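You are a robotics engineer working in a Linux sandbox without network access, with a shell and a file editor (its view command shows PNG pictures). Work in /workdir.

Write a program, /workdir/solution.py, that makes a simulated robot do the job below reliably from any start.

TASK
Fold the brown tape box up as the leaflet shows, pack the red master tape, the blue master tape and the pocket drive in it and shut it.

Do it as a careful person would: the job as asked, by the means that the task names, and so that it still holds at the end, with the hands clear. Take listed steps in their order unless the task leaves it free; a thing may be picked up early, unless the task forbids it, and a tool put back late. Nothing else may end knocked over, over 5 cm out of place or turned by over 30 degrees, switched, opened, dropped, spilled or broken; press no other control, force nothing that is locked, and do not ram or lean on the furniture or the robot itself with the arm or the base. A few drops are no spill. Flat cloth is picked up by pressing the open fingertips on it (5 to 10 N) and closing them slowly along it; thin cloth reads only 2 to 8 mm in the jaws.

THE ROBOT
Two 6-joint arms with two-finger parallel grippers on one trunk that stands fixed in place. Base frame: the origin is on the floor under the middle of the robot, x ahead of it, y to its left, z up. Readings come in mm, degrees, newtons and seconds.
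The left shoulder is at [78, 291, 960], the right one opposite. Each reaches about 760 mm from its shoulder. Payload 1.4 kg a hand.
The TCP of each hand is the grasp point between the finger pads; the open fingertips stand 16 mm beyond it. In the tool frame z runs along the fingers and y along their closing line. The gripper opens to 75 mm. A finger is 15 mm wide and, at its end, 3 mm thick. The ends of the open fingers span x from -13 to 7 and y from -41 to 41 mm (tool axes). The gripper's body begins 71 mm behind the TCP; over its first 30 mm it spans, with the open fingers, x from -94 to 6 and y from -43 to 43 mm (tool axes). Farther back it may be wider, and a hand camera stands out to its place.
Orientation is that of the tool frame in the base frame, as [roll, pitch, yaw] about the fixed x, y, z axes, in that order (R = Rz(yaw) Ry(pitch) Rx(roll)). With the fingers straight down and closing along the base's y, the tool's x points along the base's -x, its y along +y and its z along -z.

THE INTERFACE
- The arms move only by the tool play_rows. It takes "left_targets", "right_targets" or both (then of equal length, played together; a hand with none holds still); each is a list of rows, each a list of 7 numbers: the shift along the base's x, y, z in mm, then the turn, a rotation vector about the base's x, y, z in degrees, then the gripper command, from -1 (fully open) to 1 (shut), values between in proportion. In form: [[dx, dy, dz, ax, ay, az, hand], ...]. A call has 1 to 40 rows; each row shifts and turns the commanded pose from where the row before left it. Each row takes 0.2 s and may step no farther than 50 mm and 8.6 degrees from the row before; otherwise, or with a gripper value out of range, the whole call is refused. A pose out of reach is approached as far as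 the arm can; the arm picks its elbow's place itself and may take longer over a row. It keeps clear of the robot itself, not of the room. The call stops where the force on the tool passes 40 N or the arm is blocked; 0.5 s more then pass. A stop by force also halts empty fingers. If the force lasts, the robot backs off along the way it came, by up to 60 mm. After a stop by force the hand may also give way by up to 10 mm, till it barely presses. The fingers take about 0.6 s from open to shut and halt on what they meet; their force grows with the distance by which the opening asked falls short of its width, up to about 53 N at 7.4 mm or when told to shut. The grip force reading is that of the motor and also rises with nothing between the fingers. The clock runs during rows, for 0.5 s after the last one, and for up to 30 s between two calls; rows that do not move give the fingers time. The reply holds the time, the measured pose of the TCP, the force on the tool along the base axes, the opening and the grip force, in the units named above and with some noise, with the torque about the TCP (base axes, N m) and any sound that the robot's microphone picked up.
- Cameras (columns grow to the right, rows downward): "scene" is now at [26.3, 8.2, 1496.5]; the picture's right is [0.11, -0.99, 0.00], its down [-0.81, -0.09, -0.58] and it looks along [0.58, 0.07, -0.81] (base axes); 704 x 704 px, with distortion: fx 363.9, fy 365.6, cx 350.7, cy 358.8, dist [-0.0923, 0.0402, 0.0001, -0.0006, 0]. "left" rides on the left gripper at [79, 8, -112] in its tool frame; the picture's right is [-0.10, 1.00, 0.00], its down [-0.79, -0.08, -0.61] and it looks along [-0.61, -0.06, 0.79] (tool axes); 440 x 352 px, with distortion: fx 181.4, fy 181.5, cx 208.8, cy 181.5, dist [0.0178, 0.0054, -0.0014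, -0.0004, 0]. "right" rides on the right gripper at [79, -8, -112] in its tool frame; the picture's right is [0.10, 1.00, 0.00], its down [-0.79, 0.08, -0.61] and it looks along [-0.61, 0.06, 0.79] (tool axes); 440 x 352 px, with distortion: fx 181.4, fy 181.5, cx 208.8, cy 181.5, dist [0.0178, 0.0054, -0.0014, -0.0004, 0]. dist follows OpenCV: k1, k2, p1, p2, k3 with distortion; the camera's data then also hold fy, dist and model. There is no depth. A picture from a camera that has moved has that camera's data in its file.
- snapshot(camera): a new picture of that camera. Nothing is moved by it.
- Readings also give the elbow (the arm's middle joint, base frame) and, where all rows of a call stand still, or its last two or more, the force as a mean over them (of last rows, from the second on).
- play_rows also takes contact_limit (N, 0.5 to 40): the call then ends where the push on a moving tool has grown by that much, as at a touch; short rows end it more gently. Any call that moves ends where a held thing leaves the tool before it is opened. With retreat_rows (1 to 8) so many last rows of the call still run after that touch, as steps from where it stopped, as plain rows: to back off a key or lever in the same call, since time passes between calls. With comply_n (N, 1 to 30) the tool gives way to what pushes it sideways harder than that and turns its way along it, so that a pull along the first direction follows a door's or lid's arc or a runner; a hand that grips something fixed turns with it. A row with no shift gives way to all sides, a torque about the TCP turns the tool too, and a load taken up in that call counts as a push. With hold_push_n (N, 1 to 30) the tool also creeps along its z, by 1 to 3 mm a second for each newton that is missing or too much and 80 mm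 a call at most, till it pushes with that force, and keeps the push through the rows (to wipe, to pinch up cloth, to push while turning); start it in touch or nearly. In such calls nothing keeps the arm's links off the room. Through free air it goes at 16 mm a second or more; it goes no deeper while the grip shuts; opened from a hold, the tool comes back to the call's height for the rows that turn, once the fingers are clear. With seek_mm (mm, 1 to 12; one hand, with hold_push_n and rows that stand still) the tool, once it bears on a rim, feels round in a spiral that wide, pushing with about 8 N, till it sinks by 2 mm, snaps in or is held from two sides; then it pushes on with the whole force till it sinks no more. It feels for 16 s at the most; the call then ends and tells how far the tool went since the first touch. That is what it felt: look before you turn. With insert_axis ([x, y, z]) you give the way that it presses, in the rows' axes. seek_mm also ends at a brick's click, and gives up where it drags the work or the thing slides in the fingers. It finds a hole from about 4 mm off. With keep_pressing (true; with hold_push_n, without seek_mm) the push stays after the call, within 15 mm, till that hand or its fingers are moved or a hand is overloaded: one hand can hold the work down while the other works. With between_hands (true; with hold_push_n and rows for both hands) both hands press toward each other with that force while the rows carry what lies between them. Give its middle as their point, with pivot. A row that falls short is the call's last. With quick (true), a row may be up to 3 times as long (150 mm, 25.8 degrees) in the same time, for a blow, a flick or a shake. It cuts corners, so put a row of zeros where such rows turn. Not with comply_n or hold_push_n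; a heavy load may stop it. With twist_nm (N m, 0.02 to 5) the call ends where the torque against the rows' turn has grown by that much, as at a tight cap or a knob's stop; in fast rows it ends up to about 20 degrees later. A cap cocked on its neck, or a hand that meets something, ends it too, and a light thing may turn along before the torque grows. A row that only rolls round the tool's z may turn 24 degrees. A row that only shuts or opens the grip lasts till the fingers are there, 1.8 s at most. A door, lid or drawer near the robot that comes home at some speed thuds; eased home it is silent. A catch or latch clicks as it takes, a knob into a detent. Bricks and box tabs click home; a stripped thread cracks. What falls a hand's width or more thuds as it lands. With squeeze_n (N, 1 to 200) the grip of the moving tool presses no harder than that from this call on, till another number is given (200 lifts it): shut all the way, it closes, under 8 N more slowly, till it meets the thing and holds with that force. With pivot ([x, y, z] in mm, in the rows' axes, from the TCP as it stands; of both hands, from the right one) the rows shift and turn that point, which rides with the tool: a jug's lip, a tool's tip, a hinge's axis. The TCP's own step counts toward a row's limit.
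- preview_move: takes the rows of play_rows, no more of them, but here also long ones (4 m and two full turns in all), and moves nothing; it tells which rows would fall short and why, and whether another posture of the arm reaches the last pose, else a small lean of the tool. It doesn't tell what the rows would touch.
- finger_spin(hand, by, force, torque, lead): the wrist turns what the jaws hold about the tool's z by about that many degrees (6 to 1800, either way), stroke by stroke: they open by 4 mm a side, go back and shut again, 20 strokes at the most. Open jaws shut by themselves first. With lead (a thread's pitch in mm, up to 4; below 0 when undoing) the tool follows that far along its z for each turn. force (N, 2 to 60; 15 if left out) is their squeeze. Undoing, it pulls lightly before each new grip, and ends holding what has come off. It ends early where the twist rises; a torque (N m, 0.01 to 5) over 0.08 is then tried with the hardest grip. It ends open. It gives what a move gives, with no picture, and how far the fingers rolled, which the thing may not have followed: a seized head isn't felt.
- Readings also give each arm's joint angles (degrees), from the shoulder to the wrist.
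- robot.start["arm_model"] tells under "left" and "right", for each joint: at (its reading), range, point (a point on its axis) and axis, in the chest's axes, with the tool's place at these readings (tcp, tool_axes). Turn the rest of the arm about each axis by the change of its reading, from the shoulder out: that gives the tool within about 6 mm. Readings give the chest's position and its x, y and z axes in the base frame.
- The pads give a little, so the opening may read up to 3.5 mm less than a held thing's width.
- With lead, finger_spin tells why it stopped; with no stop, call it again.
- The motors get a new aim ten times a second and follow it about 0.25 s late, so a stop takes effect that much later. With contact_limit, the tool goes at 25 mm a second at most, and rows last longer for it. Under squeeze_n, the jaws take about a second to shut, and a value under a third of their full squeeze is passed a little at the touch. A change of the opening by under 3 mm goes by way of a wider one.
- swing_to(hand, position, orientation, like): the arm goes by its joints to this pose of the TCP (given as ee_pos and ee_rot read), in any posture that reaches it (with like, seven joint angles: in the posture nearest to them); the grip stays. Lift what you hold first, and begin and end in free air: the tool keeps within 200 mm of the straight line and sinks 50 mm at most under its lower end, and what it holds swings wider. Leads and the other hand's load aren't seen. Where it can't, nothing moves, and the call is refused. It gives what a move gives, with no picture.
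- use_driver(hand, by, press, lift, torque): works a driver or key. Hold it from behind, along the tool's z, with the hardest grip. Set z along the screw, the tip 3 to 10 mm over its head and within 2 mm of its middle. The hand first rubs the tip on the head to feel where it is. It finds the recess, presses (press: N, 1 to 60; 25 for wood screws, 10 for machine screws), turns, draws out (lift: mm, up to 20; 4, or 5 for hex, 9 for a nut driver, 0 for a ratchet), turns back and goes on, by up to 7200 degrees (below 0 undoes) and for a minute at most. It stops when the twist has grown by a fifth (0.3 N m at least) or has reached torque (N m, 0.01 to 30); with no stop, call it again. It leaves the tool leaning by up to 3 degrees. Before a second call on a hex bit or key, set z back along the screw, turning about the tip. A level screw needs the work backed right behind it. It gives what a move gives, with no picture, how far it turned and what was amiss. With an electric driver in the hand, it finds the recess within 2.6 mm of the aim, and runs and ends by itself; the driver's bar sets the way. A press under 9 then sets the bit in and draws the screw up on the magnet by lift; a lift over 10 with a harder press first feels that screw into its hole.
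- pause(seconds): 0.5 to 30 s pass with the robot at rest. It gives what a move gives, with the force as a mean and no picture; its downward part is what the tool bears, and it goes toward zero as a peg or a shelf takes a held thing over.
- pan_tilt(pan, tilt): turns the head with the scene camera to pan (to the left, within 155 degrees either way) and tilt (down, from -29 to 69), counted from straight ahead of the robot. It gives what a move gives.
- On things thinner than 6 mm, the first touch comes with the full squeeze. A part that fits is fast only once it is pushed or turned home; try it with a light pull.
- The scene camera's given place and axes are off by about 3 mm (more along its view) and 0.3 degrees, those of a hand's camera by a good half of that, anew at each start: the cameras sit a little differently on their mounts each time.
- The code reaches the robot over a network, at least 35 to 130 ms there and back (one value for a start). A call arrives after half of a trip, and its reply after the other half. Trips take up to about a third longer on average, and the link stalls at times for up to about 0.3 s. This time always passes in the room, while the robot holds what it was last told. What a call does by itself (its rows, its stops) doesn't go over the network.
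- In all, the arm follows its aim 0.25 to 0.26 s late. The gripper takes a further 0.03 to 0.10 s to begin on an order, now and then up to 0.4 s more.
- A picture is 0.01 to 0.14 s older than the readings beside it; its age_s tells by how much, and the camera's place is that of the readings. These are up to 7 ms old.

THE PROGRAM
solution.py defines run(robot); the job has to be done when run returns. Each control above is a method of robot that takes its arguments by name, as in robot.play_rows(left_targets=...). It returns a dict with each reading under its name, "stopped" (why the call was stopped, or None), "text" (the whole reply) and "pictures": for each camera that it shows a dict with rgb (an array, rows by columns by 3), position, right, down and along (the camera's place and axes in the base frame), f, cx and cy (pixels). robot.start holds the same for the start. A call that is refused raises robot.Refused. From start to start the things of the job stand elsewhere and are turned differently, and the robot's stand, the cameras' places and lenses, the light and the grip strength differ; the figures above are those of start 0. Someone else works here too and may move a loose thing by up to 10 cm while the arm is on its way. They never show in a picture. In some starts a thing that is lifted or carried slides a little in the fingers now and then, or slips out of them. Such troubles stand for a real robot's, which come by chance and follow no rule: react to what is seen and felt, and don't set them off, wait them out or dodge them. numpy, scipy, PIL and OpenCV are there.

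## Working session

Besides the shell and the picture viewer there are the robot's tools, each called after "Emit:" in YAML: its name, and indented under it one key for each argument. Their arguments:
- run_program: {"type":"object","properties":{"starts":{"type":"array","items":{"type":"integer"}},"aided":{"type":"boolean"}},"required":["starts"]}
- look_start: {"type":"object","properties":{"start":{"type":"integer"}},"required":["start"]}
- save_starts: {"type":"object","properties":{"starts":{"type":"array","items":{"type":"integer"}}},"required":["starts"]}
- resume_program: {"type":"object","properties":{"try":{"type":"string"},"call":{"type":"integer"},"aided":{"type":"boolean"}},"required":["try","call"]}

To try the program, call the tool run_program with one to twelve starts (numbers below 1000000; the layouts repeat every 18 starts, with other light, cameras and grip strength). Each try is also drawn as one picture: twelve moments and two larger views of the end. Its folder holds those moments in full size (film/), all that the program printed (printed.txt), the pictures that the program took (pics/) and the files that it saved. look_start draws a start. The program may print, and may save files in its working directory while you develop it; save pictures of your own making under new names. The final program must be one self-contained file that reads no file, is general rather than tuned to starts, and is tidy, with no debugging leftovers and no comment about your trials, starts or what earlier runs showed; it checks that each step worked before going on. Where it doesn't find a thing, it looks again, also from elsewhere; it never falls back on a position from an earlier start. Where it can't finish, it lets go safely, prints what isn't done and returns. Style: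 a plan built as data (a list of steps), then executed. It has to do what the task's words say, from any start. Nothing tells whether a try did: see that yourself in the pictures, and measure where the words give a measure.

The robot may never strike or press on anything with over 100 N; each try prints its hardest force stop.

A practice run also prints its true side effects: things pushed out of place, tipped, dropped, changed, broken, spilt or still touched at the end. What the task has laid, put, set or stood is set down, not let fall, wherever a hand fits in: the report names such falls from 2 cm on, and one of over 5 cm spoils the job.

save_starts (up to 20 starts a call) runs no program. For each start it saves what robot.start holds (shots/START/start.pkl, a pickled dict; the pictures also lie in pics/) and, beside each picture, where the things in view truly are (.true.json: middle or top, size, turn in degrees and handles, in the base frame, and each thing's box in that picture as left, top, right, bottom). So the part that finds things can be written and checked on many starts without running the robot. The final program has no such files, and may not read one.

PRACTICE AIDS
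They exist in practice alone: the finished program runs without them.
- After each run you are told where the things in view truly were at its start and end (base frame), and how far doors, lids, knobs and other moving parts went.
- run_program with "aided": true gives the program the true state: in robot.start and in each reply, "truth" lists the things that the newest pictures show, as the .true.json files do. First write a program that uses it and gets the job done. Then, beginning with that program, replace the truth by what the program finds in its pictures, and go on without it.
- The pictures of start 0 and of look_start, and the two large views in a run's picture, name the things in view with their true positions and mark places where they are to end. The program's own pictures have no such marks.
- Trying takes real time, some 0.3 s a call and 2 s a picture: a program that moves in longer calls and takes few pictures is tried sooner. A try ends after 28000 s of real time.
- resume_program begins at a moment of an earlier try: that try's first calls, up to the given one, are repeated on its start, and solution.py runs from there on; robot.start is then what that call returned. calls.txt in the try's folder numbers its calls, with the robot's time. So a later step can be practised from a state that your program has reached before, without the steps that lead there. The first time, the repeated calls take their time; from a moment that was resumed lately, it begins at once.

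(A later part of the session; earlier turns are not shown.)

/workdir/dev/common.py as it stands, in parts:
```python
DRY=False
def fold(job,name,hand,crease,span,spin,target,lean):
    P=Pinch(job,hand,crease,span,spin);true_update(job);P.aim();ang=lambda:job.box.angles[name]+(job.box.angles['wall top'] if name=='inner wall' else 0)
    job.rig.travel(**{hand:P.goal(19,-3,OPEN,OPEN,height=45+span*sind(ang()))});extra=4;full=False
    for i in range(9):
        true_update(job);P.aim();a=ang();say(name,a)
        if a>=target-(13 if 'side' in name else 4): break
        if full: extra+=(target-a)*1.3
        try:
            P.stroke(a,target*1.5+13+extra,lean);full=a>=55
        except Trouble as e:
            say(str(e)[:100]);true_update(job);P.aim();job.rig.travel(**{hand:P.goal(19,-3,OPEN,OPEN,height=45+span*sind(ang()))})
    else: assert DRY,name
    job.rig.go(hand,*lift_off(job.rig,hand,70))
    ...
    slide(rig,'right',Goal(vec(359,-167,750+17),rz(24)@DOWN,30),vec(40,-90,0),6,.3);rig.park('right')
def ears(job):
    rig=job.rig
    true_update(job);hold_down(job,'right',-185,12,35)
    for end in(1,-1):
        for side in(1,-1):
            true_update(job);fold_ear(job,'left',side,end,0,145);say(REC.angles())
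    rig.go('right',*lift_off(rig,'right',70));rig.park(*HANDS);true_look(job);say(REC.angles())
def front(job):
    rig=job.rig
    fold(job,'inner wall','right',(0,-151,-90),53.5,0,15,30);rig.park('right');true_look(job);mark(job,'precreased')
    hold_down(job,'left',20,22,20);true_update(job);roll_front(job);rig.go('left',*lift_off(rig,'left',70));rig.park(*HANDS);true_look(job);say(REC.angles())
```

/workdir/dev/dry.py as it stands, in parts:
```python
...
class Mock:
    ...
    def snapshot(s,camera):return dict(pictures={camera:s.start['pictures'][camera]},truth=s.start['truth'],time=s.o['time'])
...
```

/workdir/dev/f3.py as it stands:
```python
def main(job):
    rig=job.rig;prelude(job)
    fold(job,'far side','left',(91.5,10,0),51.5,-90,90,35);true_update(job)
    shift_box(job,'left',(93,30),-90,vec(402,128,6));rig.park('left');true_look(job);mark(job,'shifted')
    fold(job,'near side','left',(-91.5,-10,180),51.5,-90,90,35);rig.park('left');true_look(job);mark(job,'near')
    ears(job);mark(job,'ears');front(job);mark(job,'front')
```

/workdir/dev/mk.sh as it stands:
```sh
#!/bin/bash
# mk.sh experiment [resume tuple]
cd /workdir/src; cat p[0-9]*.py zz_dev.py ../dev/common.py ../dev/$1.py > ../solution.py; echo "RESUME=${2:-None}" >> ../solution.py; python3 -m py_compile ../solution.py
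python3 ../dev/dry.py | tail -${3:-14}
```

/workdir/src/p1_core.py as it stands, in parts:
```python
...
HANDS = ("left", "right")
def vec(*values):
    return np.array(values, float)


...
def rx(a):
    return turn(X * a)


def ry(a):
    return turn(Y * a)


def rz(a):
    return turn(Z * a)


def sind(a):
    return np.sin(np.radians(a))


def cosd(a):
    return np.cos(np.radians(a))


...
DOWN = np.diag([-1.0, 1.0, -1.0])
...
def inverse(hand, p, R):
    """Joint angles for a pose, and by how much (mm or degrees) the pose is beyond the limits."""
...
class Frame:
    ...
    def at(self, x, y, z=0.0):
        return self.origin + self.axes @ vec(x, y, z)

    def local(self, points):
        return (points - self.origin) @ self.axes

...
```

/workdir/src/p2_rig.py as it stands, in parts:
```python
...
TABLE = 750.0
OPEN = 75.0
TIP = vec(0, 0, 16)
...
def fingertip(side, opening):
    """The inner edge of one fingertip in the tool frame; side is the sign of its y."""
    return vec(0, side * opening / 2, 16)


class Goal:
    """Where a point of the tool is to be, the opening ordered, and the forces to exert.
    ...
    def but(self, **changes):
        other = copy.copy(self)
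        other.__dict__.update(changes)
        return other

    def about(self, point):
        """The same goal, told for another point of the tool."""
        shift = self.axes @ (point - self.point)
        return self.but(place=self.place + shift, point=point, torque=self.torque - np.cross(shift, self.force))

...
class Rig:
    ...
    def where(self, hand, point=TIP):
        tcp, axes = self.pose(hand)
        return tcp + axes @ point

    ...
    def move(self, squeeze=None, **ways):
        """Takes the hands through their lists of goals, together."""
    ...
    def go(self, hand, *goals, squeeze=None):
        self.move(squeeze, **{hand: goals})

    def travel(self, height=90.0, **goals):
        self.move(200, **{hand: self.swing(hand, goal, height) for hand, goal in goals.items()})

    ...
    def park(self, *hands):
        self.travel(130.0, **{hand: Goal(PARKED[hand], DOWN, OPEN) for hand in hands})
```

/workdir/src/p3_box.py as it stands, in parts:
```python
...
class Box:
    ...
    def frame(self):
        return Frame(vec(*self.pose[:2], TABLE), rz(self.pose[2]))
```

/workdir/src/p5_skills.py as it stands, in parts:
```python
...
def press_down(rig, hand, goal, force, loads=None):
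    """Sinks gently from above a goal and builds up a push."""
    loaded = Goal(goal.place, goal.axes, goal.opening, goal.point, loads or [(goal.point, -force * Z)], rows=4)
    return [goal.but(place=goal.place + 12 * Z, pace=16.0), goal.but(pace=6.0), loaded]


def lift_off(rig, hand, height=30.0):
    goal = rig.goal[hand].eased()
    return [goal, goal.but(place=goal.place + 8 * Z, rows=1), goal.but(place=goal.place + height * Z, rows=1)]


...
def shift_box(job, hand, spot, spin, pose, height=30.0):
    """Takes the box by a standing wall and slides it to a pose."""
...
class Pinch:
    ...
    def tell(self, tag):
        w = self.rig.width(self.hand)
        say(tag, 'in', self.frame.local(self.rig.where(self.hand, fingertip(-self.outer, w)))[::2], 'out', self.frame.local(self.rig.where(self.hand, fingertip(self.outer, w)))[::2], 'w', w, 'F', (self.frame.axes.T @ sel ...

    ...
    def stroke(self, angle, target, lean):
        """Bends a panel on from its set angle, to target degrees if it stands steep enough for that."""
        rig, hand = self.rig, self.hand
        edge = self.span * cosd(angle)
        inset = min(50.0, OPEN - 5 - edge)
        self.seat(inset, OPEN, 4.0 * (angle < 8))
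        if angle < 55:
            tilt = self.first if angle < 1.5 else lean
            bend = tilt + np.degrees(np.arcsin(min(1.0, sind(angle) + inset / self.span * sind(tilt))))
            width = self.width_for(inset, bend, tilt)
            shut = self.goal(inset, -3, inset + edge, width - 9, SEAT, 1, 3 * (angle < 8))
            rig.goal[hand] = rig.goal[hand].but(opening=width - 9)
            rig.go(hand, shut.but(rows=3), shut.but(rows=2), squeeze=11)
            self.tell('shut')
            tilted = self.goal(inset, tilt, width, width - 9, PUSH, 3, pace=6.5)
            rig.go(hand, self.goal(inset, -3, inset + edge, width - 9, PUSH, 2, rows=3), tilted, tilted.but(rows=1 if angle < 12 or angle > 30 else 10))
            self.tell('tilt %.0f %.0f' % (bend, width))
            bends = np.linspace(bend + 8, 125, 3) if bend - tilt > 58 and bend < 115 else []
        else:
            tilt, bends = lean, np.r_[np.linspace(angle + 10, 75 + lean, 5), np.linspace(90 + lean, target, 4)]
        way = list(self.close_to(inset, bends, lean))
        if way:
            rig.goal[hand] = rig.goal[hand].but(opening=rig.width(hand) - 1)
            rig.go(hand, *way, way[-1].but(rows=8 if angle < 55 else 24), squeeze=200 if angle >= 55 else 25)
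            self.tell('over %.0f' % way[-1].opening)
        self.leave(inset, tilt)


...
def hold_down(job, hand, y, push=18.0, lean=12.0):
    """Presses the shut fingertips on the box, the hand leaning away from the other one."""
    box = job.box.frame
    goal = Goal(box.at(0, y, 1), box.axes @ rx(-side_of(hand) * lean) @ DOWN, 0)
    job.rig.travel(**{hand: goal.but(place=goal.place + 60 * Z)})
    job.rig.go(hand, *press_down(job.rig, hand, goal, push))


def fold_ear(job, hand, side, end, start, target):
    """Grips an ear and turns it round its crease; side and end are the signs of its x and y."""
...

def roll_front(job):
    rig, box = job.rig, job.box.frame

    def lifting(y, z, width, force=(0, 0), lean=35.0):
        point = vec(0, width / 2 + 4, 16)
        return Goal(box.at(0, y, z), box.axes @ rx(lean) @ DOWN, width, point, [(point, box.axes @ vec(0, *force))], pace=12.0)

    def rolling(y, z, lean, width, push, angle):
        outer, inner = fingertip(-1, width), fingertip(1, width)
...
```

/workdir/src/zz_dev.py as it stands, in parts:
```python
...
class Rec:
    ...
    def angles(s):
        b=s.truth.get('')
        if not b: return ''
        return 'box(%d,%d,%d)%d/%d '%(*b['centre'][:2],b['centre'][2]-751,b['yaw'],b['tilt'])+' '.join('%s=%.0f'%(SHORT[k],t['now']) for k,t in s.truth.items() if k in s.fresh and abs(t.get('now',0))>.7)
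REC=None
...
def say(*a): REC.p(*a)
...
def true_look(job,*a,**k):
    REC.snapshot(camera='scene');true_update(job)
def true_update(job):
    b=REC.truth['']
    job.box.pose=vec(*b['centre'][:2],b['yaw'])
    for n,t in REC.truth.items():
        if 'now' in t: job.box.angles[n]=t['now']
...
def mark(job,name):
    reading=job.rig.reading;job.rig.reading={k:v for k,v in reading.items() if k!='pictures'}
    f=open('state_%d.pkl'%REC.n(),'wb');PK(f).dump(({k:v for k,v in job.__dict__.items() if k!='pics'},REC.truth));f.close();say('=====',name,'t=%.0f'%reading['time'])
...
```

```bash
cd /workdir; python3 - <<'E'
s=open('src/p5_skills.py').read()
s=s.replace("inset = min(50.0, OPEN - 5 - edge)","inset = min(60.0, OPEN - 5 - edge)")
a=s.index('def roll_front')
s=s[:a]+'''def follow(rig, hand, goals, gain=0.15, most=8.0, sideways=1.0, tag=''):
    """Goes through goals one call at a time and adds force where the hand lags behind."""
    extra = np.zeros(3)
    for goal in goals:
        for _ in range(3):
            rig.go(hand, goal.but(force=goal.force + extra))
            lag = (goal.place + FLEX * (goal.force + extra) - rig.where(hand, goal.point)) * vec(sideways, sideways, 1)
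            tell(JOB, hand, tag + ' x%s' % (JOB.box.frame.axes.T @ extra)[1:])
            extra = np.clip(extra + gain * lag, -most, most)
            if np.linalg.norm(lag) < 7:
                break


FLEX = 0.3


def raise_front(job):
    """The left hand lifts the box by an ear so that the right one gets under the inner wall."""
    rig, box = job.rig, job.box.frame
    grip = Goal(box.at(-64, -93.5, 28), box.axes @ DOWN, 30)
    under = lambda y, z: Goal(box.at(-10, y, z), box.axes @ rx(40) @ DOWN, 0, pace=16.0)
    rig.travel(left=grip.but(place=grip.place + 42 * Z), right=under(-222, 45), height=75.0)
    rig.move(left=[grip, grip.but(opening=0, rows=3), grip.but(opening=0, place=grip.place + 26 * Z, pace=10.0)], right=[under(-222, 6)])
    tell(job, 'left', 'lifted'); REC.snapshot(camera='scene')
    rig.go("right", under(-187, 6))
    tell(job, 'right', 'under')
    rig.go("left", grip.but(opening=0, place=grip.place + 8 * Z, pace=8.0), grip.but(place=grip.place + 8 * Z, rows=2), grip.but(place=grip.place + 50 * Z))


def roll_front(job):
    rig, box = job.rig, job.box.frame

    def pushing(hinge, lever, angle, lean, width, force, slant=0.0, point=None):
        """The inner fingertip on the outer face of a wall that points along angle from the hinge."""
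        along, normal = vec(0, -cosd(angle), sind(angle)), vec(0, sind(angle), cosd(angle))
        point = fingertip(1, width + 3)
        push = force * vec(0, sind(angle + slant), cosd(angle + slant))
        return Goal(box.at(*(vec(-10, *hinge) + lever * along - 3 * normal)), box.axes @ rx(lean) @ DOWN, width, point,
                    [(point, box.axes @ push)], pace=12.0)
    low, top = (-97, 1.5), (-94.5, 54)
    rig.go("right", *[pushing(low, 90, angle, 40, 0, 3) for angle in (8, 20, 32, 44)])
    tell(job, 'right', 'lift')
    rig.go("right", *[pushing(low, 92, angle, 35, width, 3) for angle, width in ((56, 10), (68, 30), (80, 50), (92, 62))])
    tell(job, 'right', 'up')
    follow(rig, "right", [pushing(top, 42, angle, lean, 62, 6.5, slant) for angle, lean, slant in
                          ((115, 30, 0), (135, 24, 10), (155, 18, 20), (172, 12, 8), (188, 7, -8))], sideways=0.5, tag='over')
    REC.snapshot(camera='scene')

    def closing(angle, push):
        width = 9.5 + 39 * -cosd(angle) + 3 * (angle < 260)
        outer, inner = fingertip(-1, width), fingertip(1, width)
        return Goal(box.at(-10, -99.5 - 2 * (angle < 240), 52.5 + 39 * sind(angle)), box.axes @ DOWN, width, outer, [(inner, -push * Z)], pace=8.0)
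    follow(rig, "right", [closing(angle, push) for angle, push in ((200, 10), (212, 10), (225, 9), (240, 7), (255, 5))], sideways=0.0, tag='close')
    rig.go("right", closing(270, 2).but(opening=0, rows=3), closing(270, 2).but(opening=0, rows=4))
    tell(job, 'right', 'shut')
    loose = closing(270, 0).about(TIP).but(opening=26, rows=3)
    rig.go("right", loose, loose.but(place=loose.place + 70 * Z, pace=25.0, rows=1))
    tell(job, 'right', 'off')


def pack(job, item, slot):
    rig, box = job.rig, job.box.frame
    x, y, yaw, width = item
    options = [Goal(vec(x, y, TABLE + 4), rz(yaw + spin) @ DOWN, OPEN) for spin in (-180, 0, 180)]
    grasp = min(options, key=lambda g: inverse("right", g.place - g.axes @ TIP, g.axes)[1])
    rig.travel(right=grasp.but(place=grasp.place + 45 * Z))
    rig.go("right", grasp.but(pace=12.0))
    rig.go("right", grasp.but(opening=0, rows=1), grasp.but(opening=0, rows=3), grasp.but(opening=0, place=grasp.place + 30 * Z, pace=12.0))
    tell(job, 'right', 'held')
    put = Goal(box.at(*slot[:2], 6), box.axes @ rz(slot[2]) @ DOWN, 0)
    rig.travel(right=put.but(place=put.place + 62 * Z), height=72.0)
    rig.go("right", put.but(pace=12.0), put.but(rows=2))
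    tell(job, 'right', 'put')
    rig.go("right", put.but(opening=width + 7, rows=3), put.but(opening=width + 7, place=put.place + 70 * Z, pace=14.0))


def shut_lid(job):
    rig, box = job.rig, job.box.frame
    hold = Goal(box.at(0, -94, 54), box.axes @ rx(40) @ DOWN, 0)
    rig.travel(right=hold.but(place=hold.place + 30 * Z))
    rig.go("right", *press_down(rig, "right", hold, 7))

    def by_flap(angle, opening, height=20.0):
        return Goal(box.at(*(vec(-20, 96, 1.5) + rx(angle) @ vec(0, 232, height))), box.axes @ rx(angle + 8) @ DOWN, opening, pace=20.0)
    rig.travel(left=by_flap(0, 30, 60))
    rig.go("left", by_flap(0, 30), by_flap(0, 0).but(rows=3), *[by_flap(angle, 0) for angle in (10, 20, 30, 42)], by_flap(42, 0).but(rows=12))
    tell(job, 'left', 'flap up')
    rig.go("left", *[by_flap(angle, 0) for angle in (30, 18)], by_flap(18, 30).but(rows=2), by_flap(18, 30, 65))
    tell(job, 'left', 'flap off')

    def pushing(hinge, lever, angle, lean, force, gap=0.0):
        along, normal = vec(0, cosd(angle), sind(angle)), vec(0, -sind(angle), cosd(angle))
        return Goal(box.at(*(vec(-10, *hinge) + lever * along - (4 + gap) * normal)), box.axes @ rx(-lean) @ DOWN, 0, TIP,
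                    [(TIP, force * box.axes @ normal)], pace=25.0)
    low, top = (96, 1.5), (96, 52.5)
    rig.go("left", pushing(low, 270, 28, 50, 0), pushing(low, 265, 7, 60, 0), pushing(low, 205, 8, 60, 0))
    tell(job, 'left', 'under')
    rig.go("left", *[pushing(low, 205, angle, lean, 1) for angle, lean in ((20, 60), (35, 60), (50, 55), (65, 50), (80, 45), (92, 40))])
    tell(job, 'left', 'up')
    rig.go("left", *[pushing(top, 155, angle, lean, 1.5) for angle, lean in ((105, 35), (120, 30), (135, 22))])
    tell(job, 'left', '135'); REC.snapshot(camera='scene')
    rig.go("right", *lift_off(rig, "right", 15), hold.but(place=box.at(0, -160, 80)))
    for angle in (150, 160, 167, 174, 180):
        rig.go("left", pushing(top, 155, angle, (180 - angle) / 2, 2))
        tell(job, 'left', 'down')
    for force in (6, 12, 20):
        rig.go("left", pushing(top, 155, 180, 0, force).but(rows=4))
        tell(job, 'left', 'press')
    rig.go("left", *lift_off(rig, "left", 60))
    tell(job, 'left', 'off')
'''
open('src/p5_skills.py','w').write(s)
s=open('dev/common.py').read()
s=s.replace("a>=target-(13 if 'side' in name else 4)","a>=target-3")
a=s.index('def ears')
s=s[:a]+'''def ears(job):
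    rig=job.rig
    true_update(job);hold_down(job,'right',-185,12,35)
    for end in(1,-1):
        for side in(1,-1):
            true_update(job);fold_ear(job,'left',side,end,-5,148);say(REC.angles())
    rig.go('right',*lift_off(rig,'right',50))
def front(job):
    rig=job.rig;true_update(job);raise_front(job);say(REC.angles())
    hold_down(job,'left',20,22,20);true_update(job);roll_front(job);rig.go('left',*lift_off(rig,'left',70));rig.park(*HANDS);true_look(job);say(REC.angles())
def rest(job):
    rig=job.rig
    fold(job,'far wing','left',(86.5,255,0),43.5,-90,95,35);true_update(job)
    shift_box(job,'right',(0,-94),0,vec(400,30,0));rig.park(*HANDS);true_look(job)
    fold(job,'near wing','left',(-86.5,255,180),43.5,-90,95,35);true_look(job)
    fold(job,'flap','left',(-35,331,90),40,0,98,35);rig.park('left');true_look(job);mark(job,'flap')
    its=sorted(REC.items,key=lambda t:'drive' not in t['name']);its=[t for t in its if 'leaf' not in t['name']]
    for t,slot in zip(its,((0,46,0),(36,-32,90),(-36,-32,90))):
        pack(job,(*t['centre'][:2],t['yaw'],50 if 'drive' in t['name'] else 58),slot);true_update(job)
    rig.park('right');true_look(job);say([(t['name'],job.box.frame.local(np.array(t['centre'])),t['yaw']) for t in REC.items]);mark(job,'packed')
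    shut_lid(job);rig.park(*HANDS);true_look(job);say(REC.angles())
'''
open('dev/common.py','w').write(s)
E
sed -i "s/mark(job,'front')/mark(job,'front');rest(job)/" dev/f3.py; dev/mk.sh f3 None 12; python3 -c "
import json
for t in json.load(open('/workdir/shots/14/pics/000_scene.true.json'))['things']:
    if 'box' not in t['name']: print(t)"
```

```text
relaxed #103 left [512.  -1. 778.] 14 deg 0 mm [ 29.  63.  49.  63.  85. 114.]
relaxed #276 right [400.  76. 840.] 3 deg 0 mm [45. 69. 24. 81. 90. 44.]
#311 wall 0 sim 703.0000000000002
{'name': 'master tape', 'centre': [359.0, -167.0, 760.0], 'size': [80.0, 58.0, 16.0], 'yaw': -66.0, 'tilt': 2, 'foot_top_z': [750.0, 769.0], 'box': [367, 336, 405, 370]}
{'name': 'master tape', 'centre': [283.0, -289.0, 758.0], 'size': [80.0, 58.0, 16.0], 'yaw': 136.0, 'tilt': 0, 'foot_top_z': [750.0, 766.0], 'box': [422, 353, 457, 391]}
{'name': 'pocket drive', 'centre': [508.0, -250.0, 760.0], 'size': [96.0, 50.0, 16.0], 'yaw': 91.0, 'tilt': 2, 'foot_top_z': [750.0, 769.0], 'box': [383, 291, 421, 313]}
```

Emit:
run_program:
  starts: [14]
  aided: true

```text
start 14: the program ran to its end; ended at 119 s after 44 calls; force stops 0; side effects: none; picture: runs/039_start14/film.png
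truly, at the start (base frame, mm): brown tape box middle [331.0, 69.0, 751.0], turned 7.0 degrees; master tape middle [359.0, -167.0, 760.0], turned -66.0 degrees; brown tape box inside top [331.0, 70.0, 753.0], turned 7.0 degrees; master tape middle [283.0, -289.0, 758.0], turned 136.0 degrees; pocket drive middle [508.0, -250.0, 760.0], turned 91.0 degrees; brown tape box left side middle [215.0, 54.0, 751.0], turned to -0.0 degrees (shut 90.0, open 0.0); brown tape box front wall middle [347.0, -53.0, 751.0], turned to -0.0 degrees (shut 90.0, open 0.0); brown tape box left front ear middle [231.0, -68.0, 751.0], turned to -0.0 degrees (shut 90.0, open 0.0); brown tape box back wall middle [316.0, 190.0, 751.0], turned to 0.0 degrees (shut 90.0, open 0.0); brown tape box left back ear middle [200.0, 175.0, 751.0], turned to 0.0 degrees (shut 90.0, open 0.0); brown tape box wall top middle [350.0, -81.0, 751.0], turned to -0.0 degrees (shut 90.0, open 0.0); brown tape box right side middle [448.0, 83.0, 751.0], turned to -0.0 degrees (shut 90.0, open 0.0); brown tape box inner wall middle [354.0, -110.0, 751.0], turned to 0.0 degrees (shut 90.0, open 0.0); brown tape box right front ear middle [463.0, -38.0, 751.0], turned to -0.0 degrees (shut 90.0, open 0.0); brown tape box right back ear middle [432.0, 204.0, 751.0], turned to 0.0 degrees (shut 90.0, open 0.0); brown tape box lid middle [302.0, 306.0, 751.0], turned to 0.0 degrees (shut 90.0, open 0.0)
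truly, at the end (base frame, mm): brown tape box middle [340.0, 69.0, 751.0], turned 8.0 degrees; master tape middle [399.0, -256.0, 758.0], turned -66.0 degrees; brown tape box inside top [340.0, 71.0, 753.0], turned 8.0 degrees; master tape middle [283.0, -289.0, 758.0], turned 136.0 degrees; pocket drive middle [508.0, -250.0, 760.0], turned 91.0 degrees; brown tape box right side middle [434.0, 82.0, 777.0], turned to 82.2 degrees (shut 90.0, open 0.0); brown tape box right back ear middle [418.0, 203.0, 777.0], turned to -0.8 degrees (shut 90.0, open 0.0); brown tape box right front ear middle [451.0, -39.0, 777.0], turned to -0.9 degrees (shut 90.0, open 0.0); brown tape box back wall middle [323.0, 191.0, 752.0], turned to 0.1 degrees (shut 90.0, open 0.0); brown tape box front wall middle [357.0, -52.0, 752.0], turned to 0.2 degrees (shut 90.0, open 0.0); brown tape box wall top middle [361.0, -80.0, 752.0], turned to -0.0 degrees (shut 90.0, open 0.0); brown tape box left side middle [224.0, 53.0, 752.0], turned to 0.2 degrees (shut 90.0, open 0.0); brown tape box inner wall middle [365.0, -108.0, 752.0], turned to -0.0 degrees (shut 90.0, open 0.0); brown tape box left back ear middle [207.0, 174.0, 752.0], turned to 0.1 degrees (shut 90.0, open 0.0); brown tape box right lid wing middle [413.0, 325.0, 752.0], turned to 0.1 degrees (shut 90.0, open 0.0); brown tape box left front ear middle [241.0, -68.0, 752.0], turned to 0.3 degrees (shut 90.0, open 0.0)
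truly, parts that move: brown tape box left side turns from 90 (shut) to 0 (open) degrees: -0 at the start, -0 to 0.2 on the way, 0.2 at the end; brown tape box front wall turns from 90 (shut) to 0 (open) degrees: -0 at the start, -0 to 0.4 on the way, 0.2 at the end; brown tape box left front ear turns from 90 (shut) to 0 (open) degrees: -0 at the start, -0 to 0.3 on the way, 0.3 at the end; brown tape box back wall turns from 90 (shut) to 0 (open) degrees: 0 at the start, 0 to 0.2 on the way, 0.1 at the end; brown tape box left back ear turns from 90 (shut) to 0 (open) degrees: 0 at the start, 0 to 0.1 on the way, 0.1 at the end; brown tape box wall top turns from 90 (shut) to 0 (open) degrees: -0 at the start, -0 to -0 on the way, -0 at the end; brown tape box right side turns from 90 (shut) to 0 (open) degrees: -0 at the start, -0 to 141.9 on the way, 82.2 at the end; brown tape box inner wall turns from 90 (shut) to 0 (open) degrees: 0 at the start, 0 to 0 on the way, -0 at the end
```

```bash
cd /workdir; cat $(ls -d runs/* | tail -1)/log.txt | grep -v 'shut in' | grep -v -e ' ear l' -e 'down .* l want .* 28\]' -e 'tilt' | cut -c1-190 | tail -100
```

```text
#4 slide r want [  28 -332   17] is [  26 -333   16] F [-1  1  5] w 30.1 box(331,69,1)7/0  
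#8 far side 0.0
#12 far side 0.1
#16 far side 0.8
#20 far side 1.2
#24 far side 4.5
#28 far side 5.9
#32 far side 22.1
#36 far side 39.5
#40 over 25 in [-32.   -2.6] out [-12.3  10.8] w 23.8 F [ 6 22] box(340,69,0)8/0 fS=121
#41 far side 65.8
#43 over 25 in [-50.9  -2.3] out [-29.9  12.2] w 25.5 F [ 4 22] box(340,69,0)8/0 fS=142 fFE=-16 fBE=-16
#44 Traceback (most recent call last):
  File "solution.py", line 735, in run
    try: main(job)
         ~~~~^^^^^
  File "solution.py", line 780, in main
    fold(job,'far side','left',(91.5,10,0),51.5,-90,90,35);true_update(job)
    ~~~~^^^^^^^^^^^^^^^^^^^^^^^^^^^^^^^^^^^^^^^^^^^^^^^^^^
  File "solution.py", line 750, in fold
    else: assert DRY,name
                 ^^^
AssertionError: far side

#44 wall 154 sim 119.3
```

```bash
cd /workdir; cat runs/039*/log.txt | head -32| cut -c1-150; grep -e shut -e tilt -e side runs/038*/log.txt | head -9 | cut -c1-150
```

```text
#4 slide r want [  28 -332   17] is [  26 -333   16] F [-1  1  5] w 30.1 box(331,69,1)7/0  
#8 far side 0.0
#10 shut in [-19.7  -3.5] out [51.6 -6.6] w 71.4 F [ 2 17] box(333,69,0)7/0 
#11 tilt 18 69 in [-25.6  -3.6] out [37.6  8.8] w 64.4 F [ 5 20] box(333,69,0)7/0 
#12 far side 0.1
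#14 shut in [-16.8  -3.5] out [52.1 -6.4] w 68.9 F [ 4 18] box(335,69,0)7/0 
#15 tilt 18 69 in [-23.7  -4. ] out [37.5  8.2] w 62.4 F [ 4 23] box(335,69,0)7/0 fS=1
#16 far side 0.8
#18 shut in [-15.9  -3.2] out [52.6 -6.3] w 68.6 F [ 3 18] box(337,69,0)8/0 fS=1
#19 tilt 18 69 in [-21.6  -3.8] out [37.4  8.1] w 60.1 F [ 4 21] box(336,69,0)8/0 fS=1
#20 far side 1.2
#22 shut in [-16.9  -3.3] out [51.4 -6.2] w 68.4 F [ 4 18] box(338,69,0)8/0 fS=2
#23 tilt 19 69 in [-23.3  -4.1] out [42.5  9.5] w 67.1 F [ 4 22] box(338,69,0)8/0 fS=22
#24 far side 4.5
#26 shut in [-16.8  -3.4] out [51.8 -6.2] w 68.6 F [ 3 18] box(340,69,0)8/0 fS=5
#27 tilt 52 64 in [-23.5  -3.1] out [21.6 26.1] w 53.7 F [ 3 20] box(339,69,0)8/0 fS=6
#28 far side 5.9
#30 shut in [-16.3  -3.4] out [52.2 -6.4] w 68.6 F [ 2 17] box(341,69,0)8/0 fS=6
#31 tilt 53 64 in [-21.1  -3.2] out [26.2 27.8] w 56.6 F [ 5 20] box(339,69,0)8/0 fS=52
#32 far side 22.1
#34 shut in [-22.2  -2.5] out [47.7 -5.5] w 70.0 F [ 2 15] box(340,69,0)8/0 fS=22
#35 tilt 74 59 in [-24.9  -3. ] out [17.1 24.7] w 50.3 F [ 5 20] box(339,69,0)8/0 fS=76
#36 far side 39.5
#38 shut in [-25.8  -2.4] out [24.6 -5.4] w 50.5 F [-1 14] box(340,69,0)8/0 fS=59
#39 tilt 112 38 in [-31.8  -2.1] out [-8.8 13.1] w 27.6 F [ 5 22] box(340,69,0)8/0 fS=116
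#40 over 25 in [-32.   -2.6] out [-12.3  10.8] w 23.8 F [ 6 22] box(340,69,0)8/0 fS=121
#41 far side 65.8
#43 over 25 in [-50.9  -2.3] out [-29.9  12.2] w 25.5 F [ 4 22] box(340,69,0)8/0 fS=142 fFE=-16 fBE=-16
#44 Traceback (most recent call last):
  File "solution.py", line 735, in run
    try: main(job)
         ~~~~^^^^^
#8 far side 0.0
#10 shut in [-19.3  -3. ] out [51.7 -6.2] w 71.1 F [ 2 18] box(333,69,0)7/0 
#11 tilt 18 69 in [-25.   -4.2] out [32.9  7.4] w 59.1 F [ 3 21] box(333,69,0)7/0 fS=4
#12 far side 3.8
#14 shut in [-16.8  -2.8] out [52.  -5.6] w 68.9 F [ 3 18] box(335,69,0)7/0 fS=4
#15 tilt 51 64 in [-21.7  -2.5] out [26.2 29.4] w 57.6 F [ 5 19] box(333,68,0)7/0 fS=51
#16 far side 21.7
#18 shut in [-14.3  -1.9] out [46.4 -4.1] w 60.7 F [ 2 14] box(333,68,0)7/0 fS=23
#19 tilt 73 59 in [-19.2  -2.9] out [22.8 25.7] w 50.8 F [ 6 21] box(330,68,0)7/0 fS=61
```

```bash
cd /workdir; cat > dev/d1.py <<'E'
def main(job):
    rig=job.rig;D=[]
    def snap(c,tag):
        o=REC.snapshot(camera=c);D.append(dict(tag=tag,cam=c,pic=o['pictures'][c],reading={k:v for k,v in rig.reading.items() if k not in('pictures',)},truth=o.get('truth')))
    rig.park(*HANDS);snap('scene','first');true_update(job);items=[t for t in REC.items if 'leaf' not in t['name']];b=job.box.frame
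    def view(h,x,y,z,R):
        p=b.at(x,y,z);p[0]=np.clip(p[0],290,470)
        rig.travel(**{h:Goal(p,R@DOWN,OPEN)});snap(h,'box')
    try:
        view('left',-20,100,170,np.eye(3));view('left',60,20,110,rz(-90));view('left',-30,200,110,rz(60));view('left',30,60,100,ry(-25)@rz(-30));rig.park('left')
        view('right',-20,-150,160,np.eye(3));view('right',0,-150,90,rx(30));view('right',0,-140,100,rz(80))
        for t in items:
            p=vec(*t['centre'][:2],TABLE+80);p[0]=max(p[0],270)
            g=min([Goal(p,rz(t['yaw']+s)@DOWN,OPEN) for s in(-180,0,180)],key=lambda g:abs(inverse('right',g.place-g.axes@TIP,g.axes)[0][5]))
            rig.travel(right=g);snap('right','item')
    finally:
        if not DRY: pickle.dump(D,open('data.pkl','wb'))
E
dev/mk.sh d1 None 5
```

```text
#23 wall 0 sim 53.99999999999999
```

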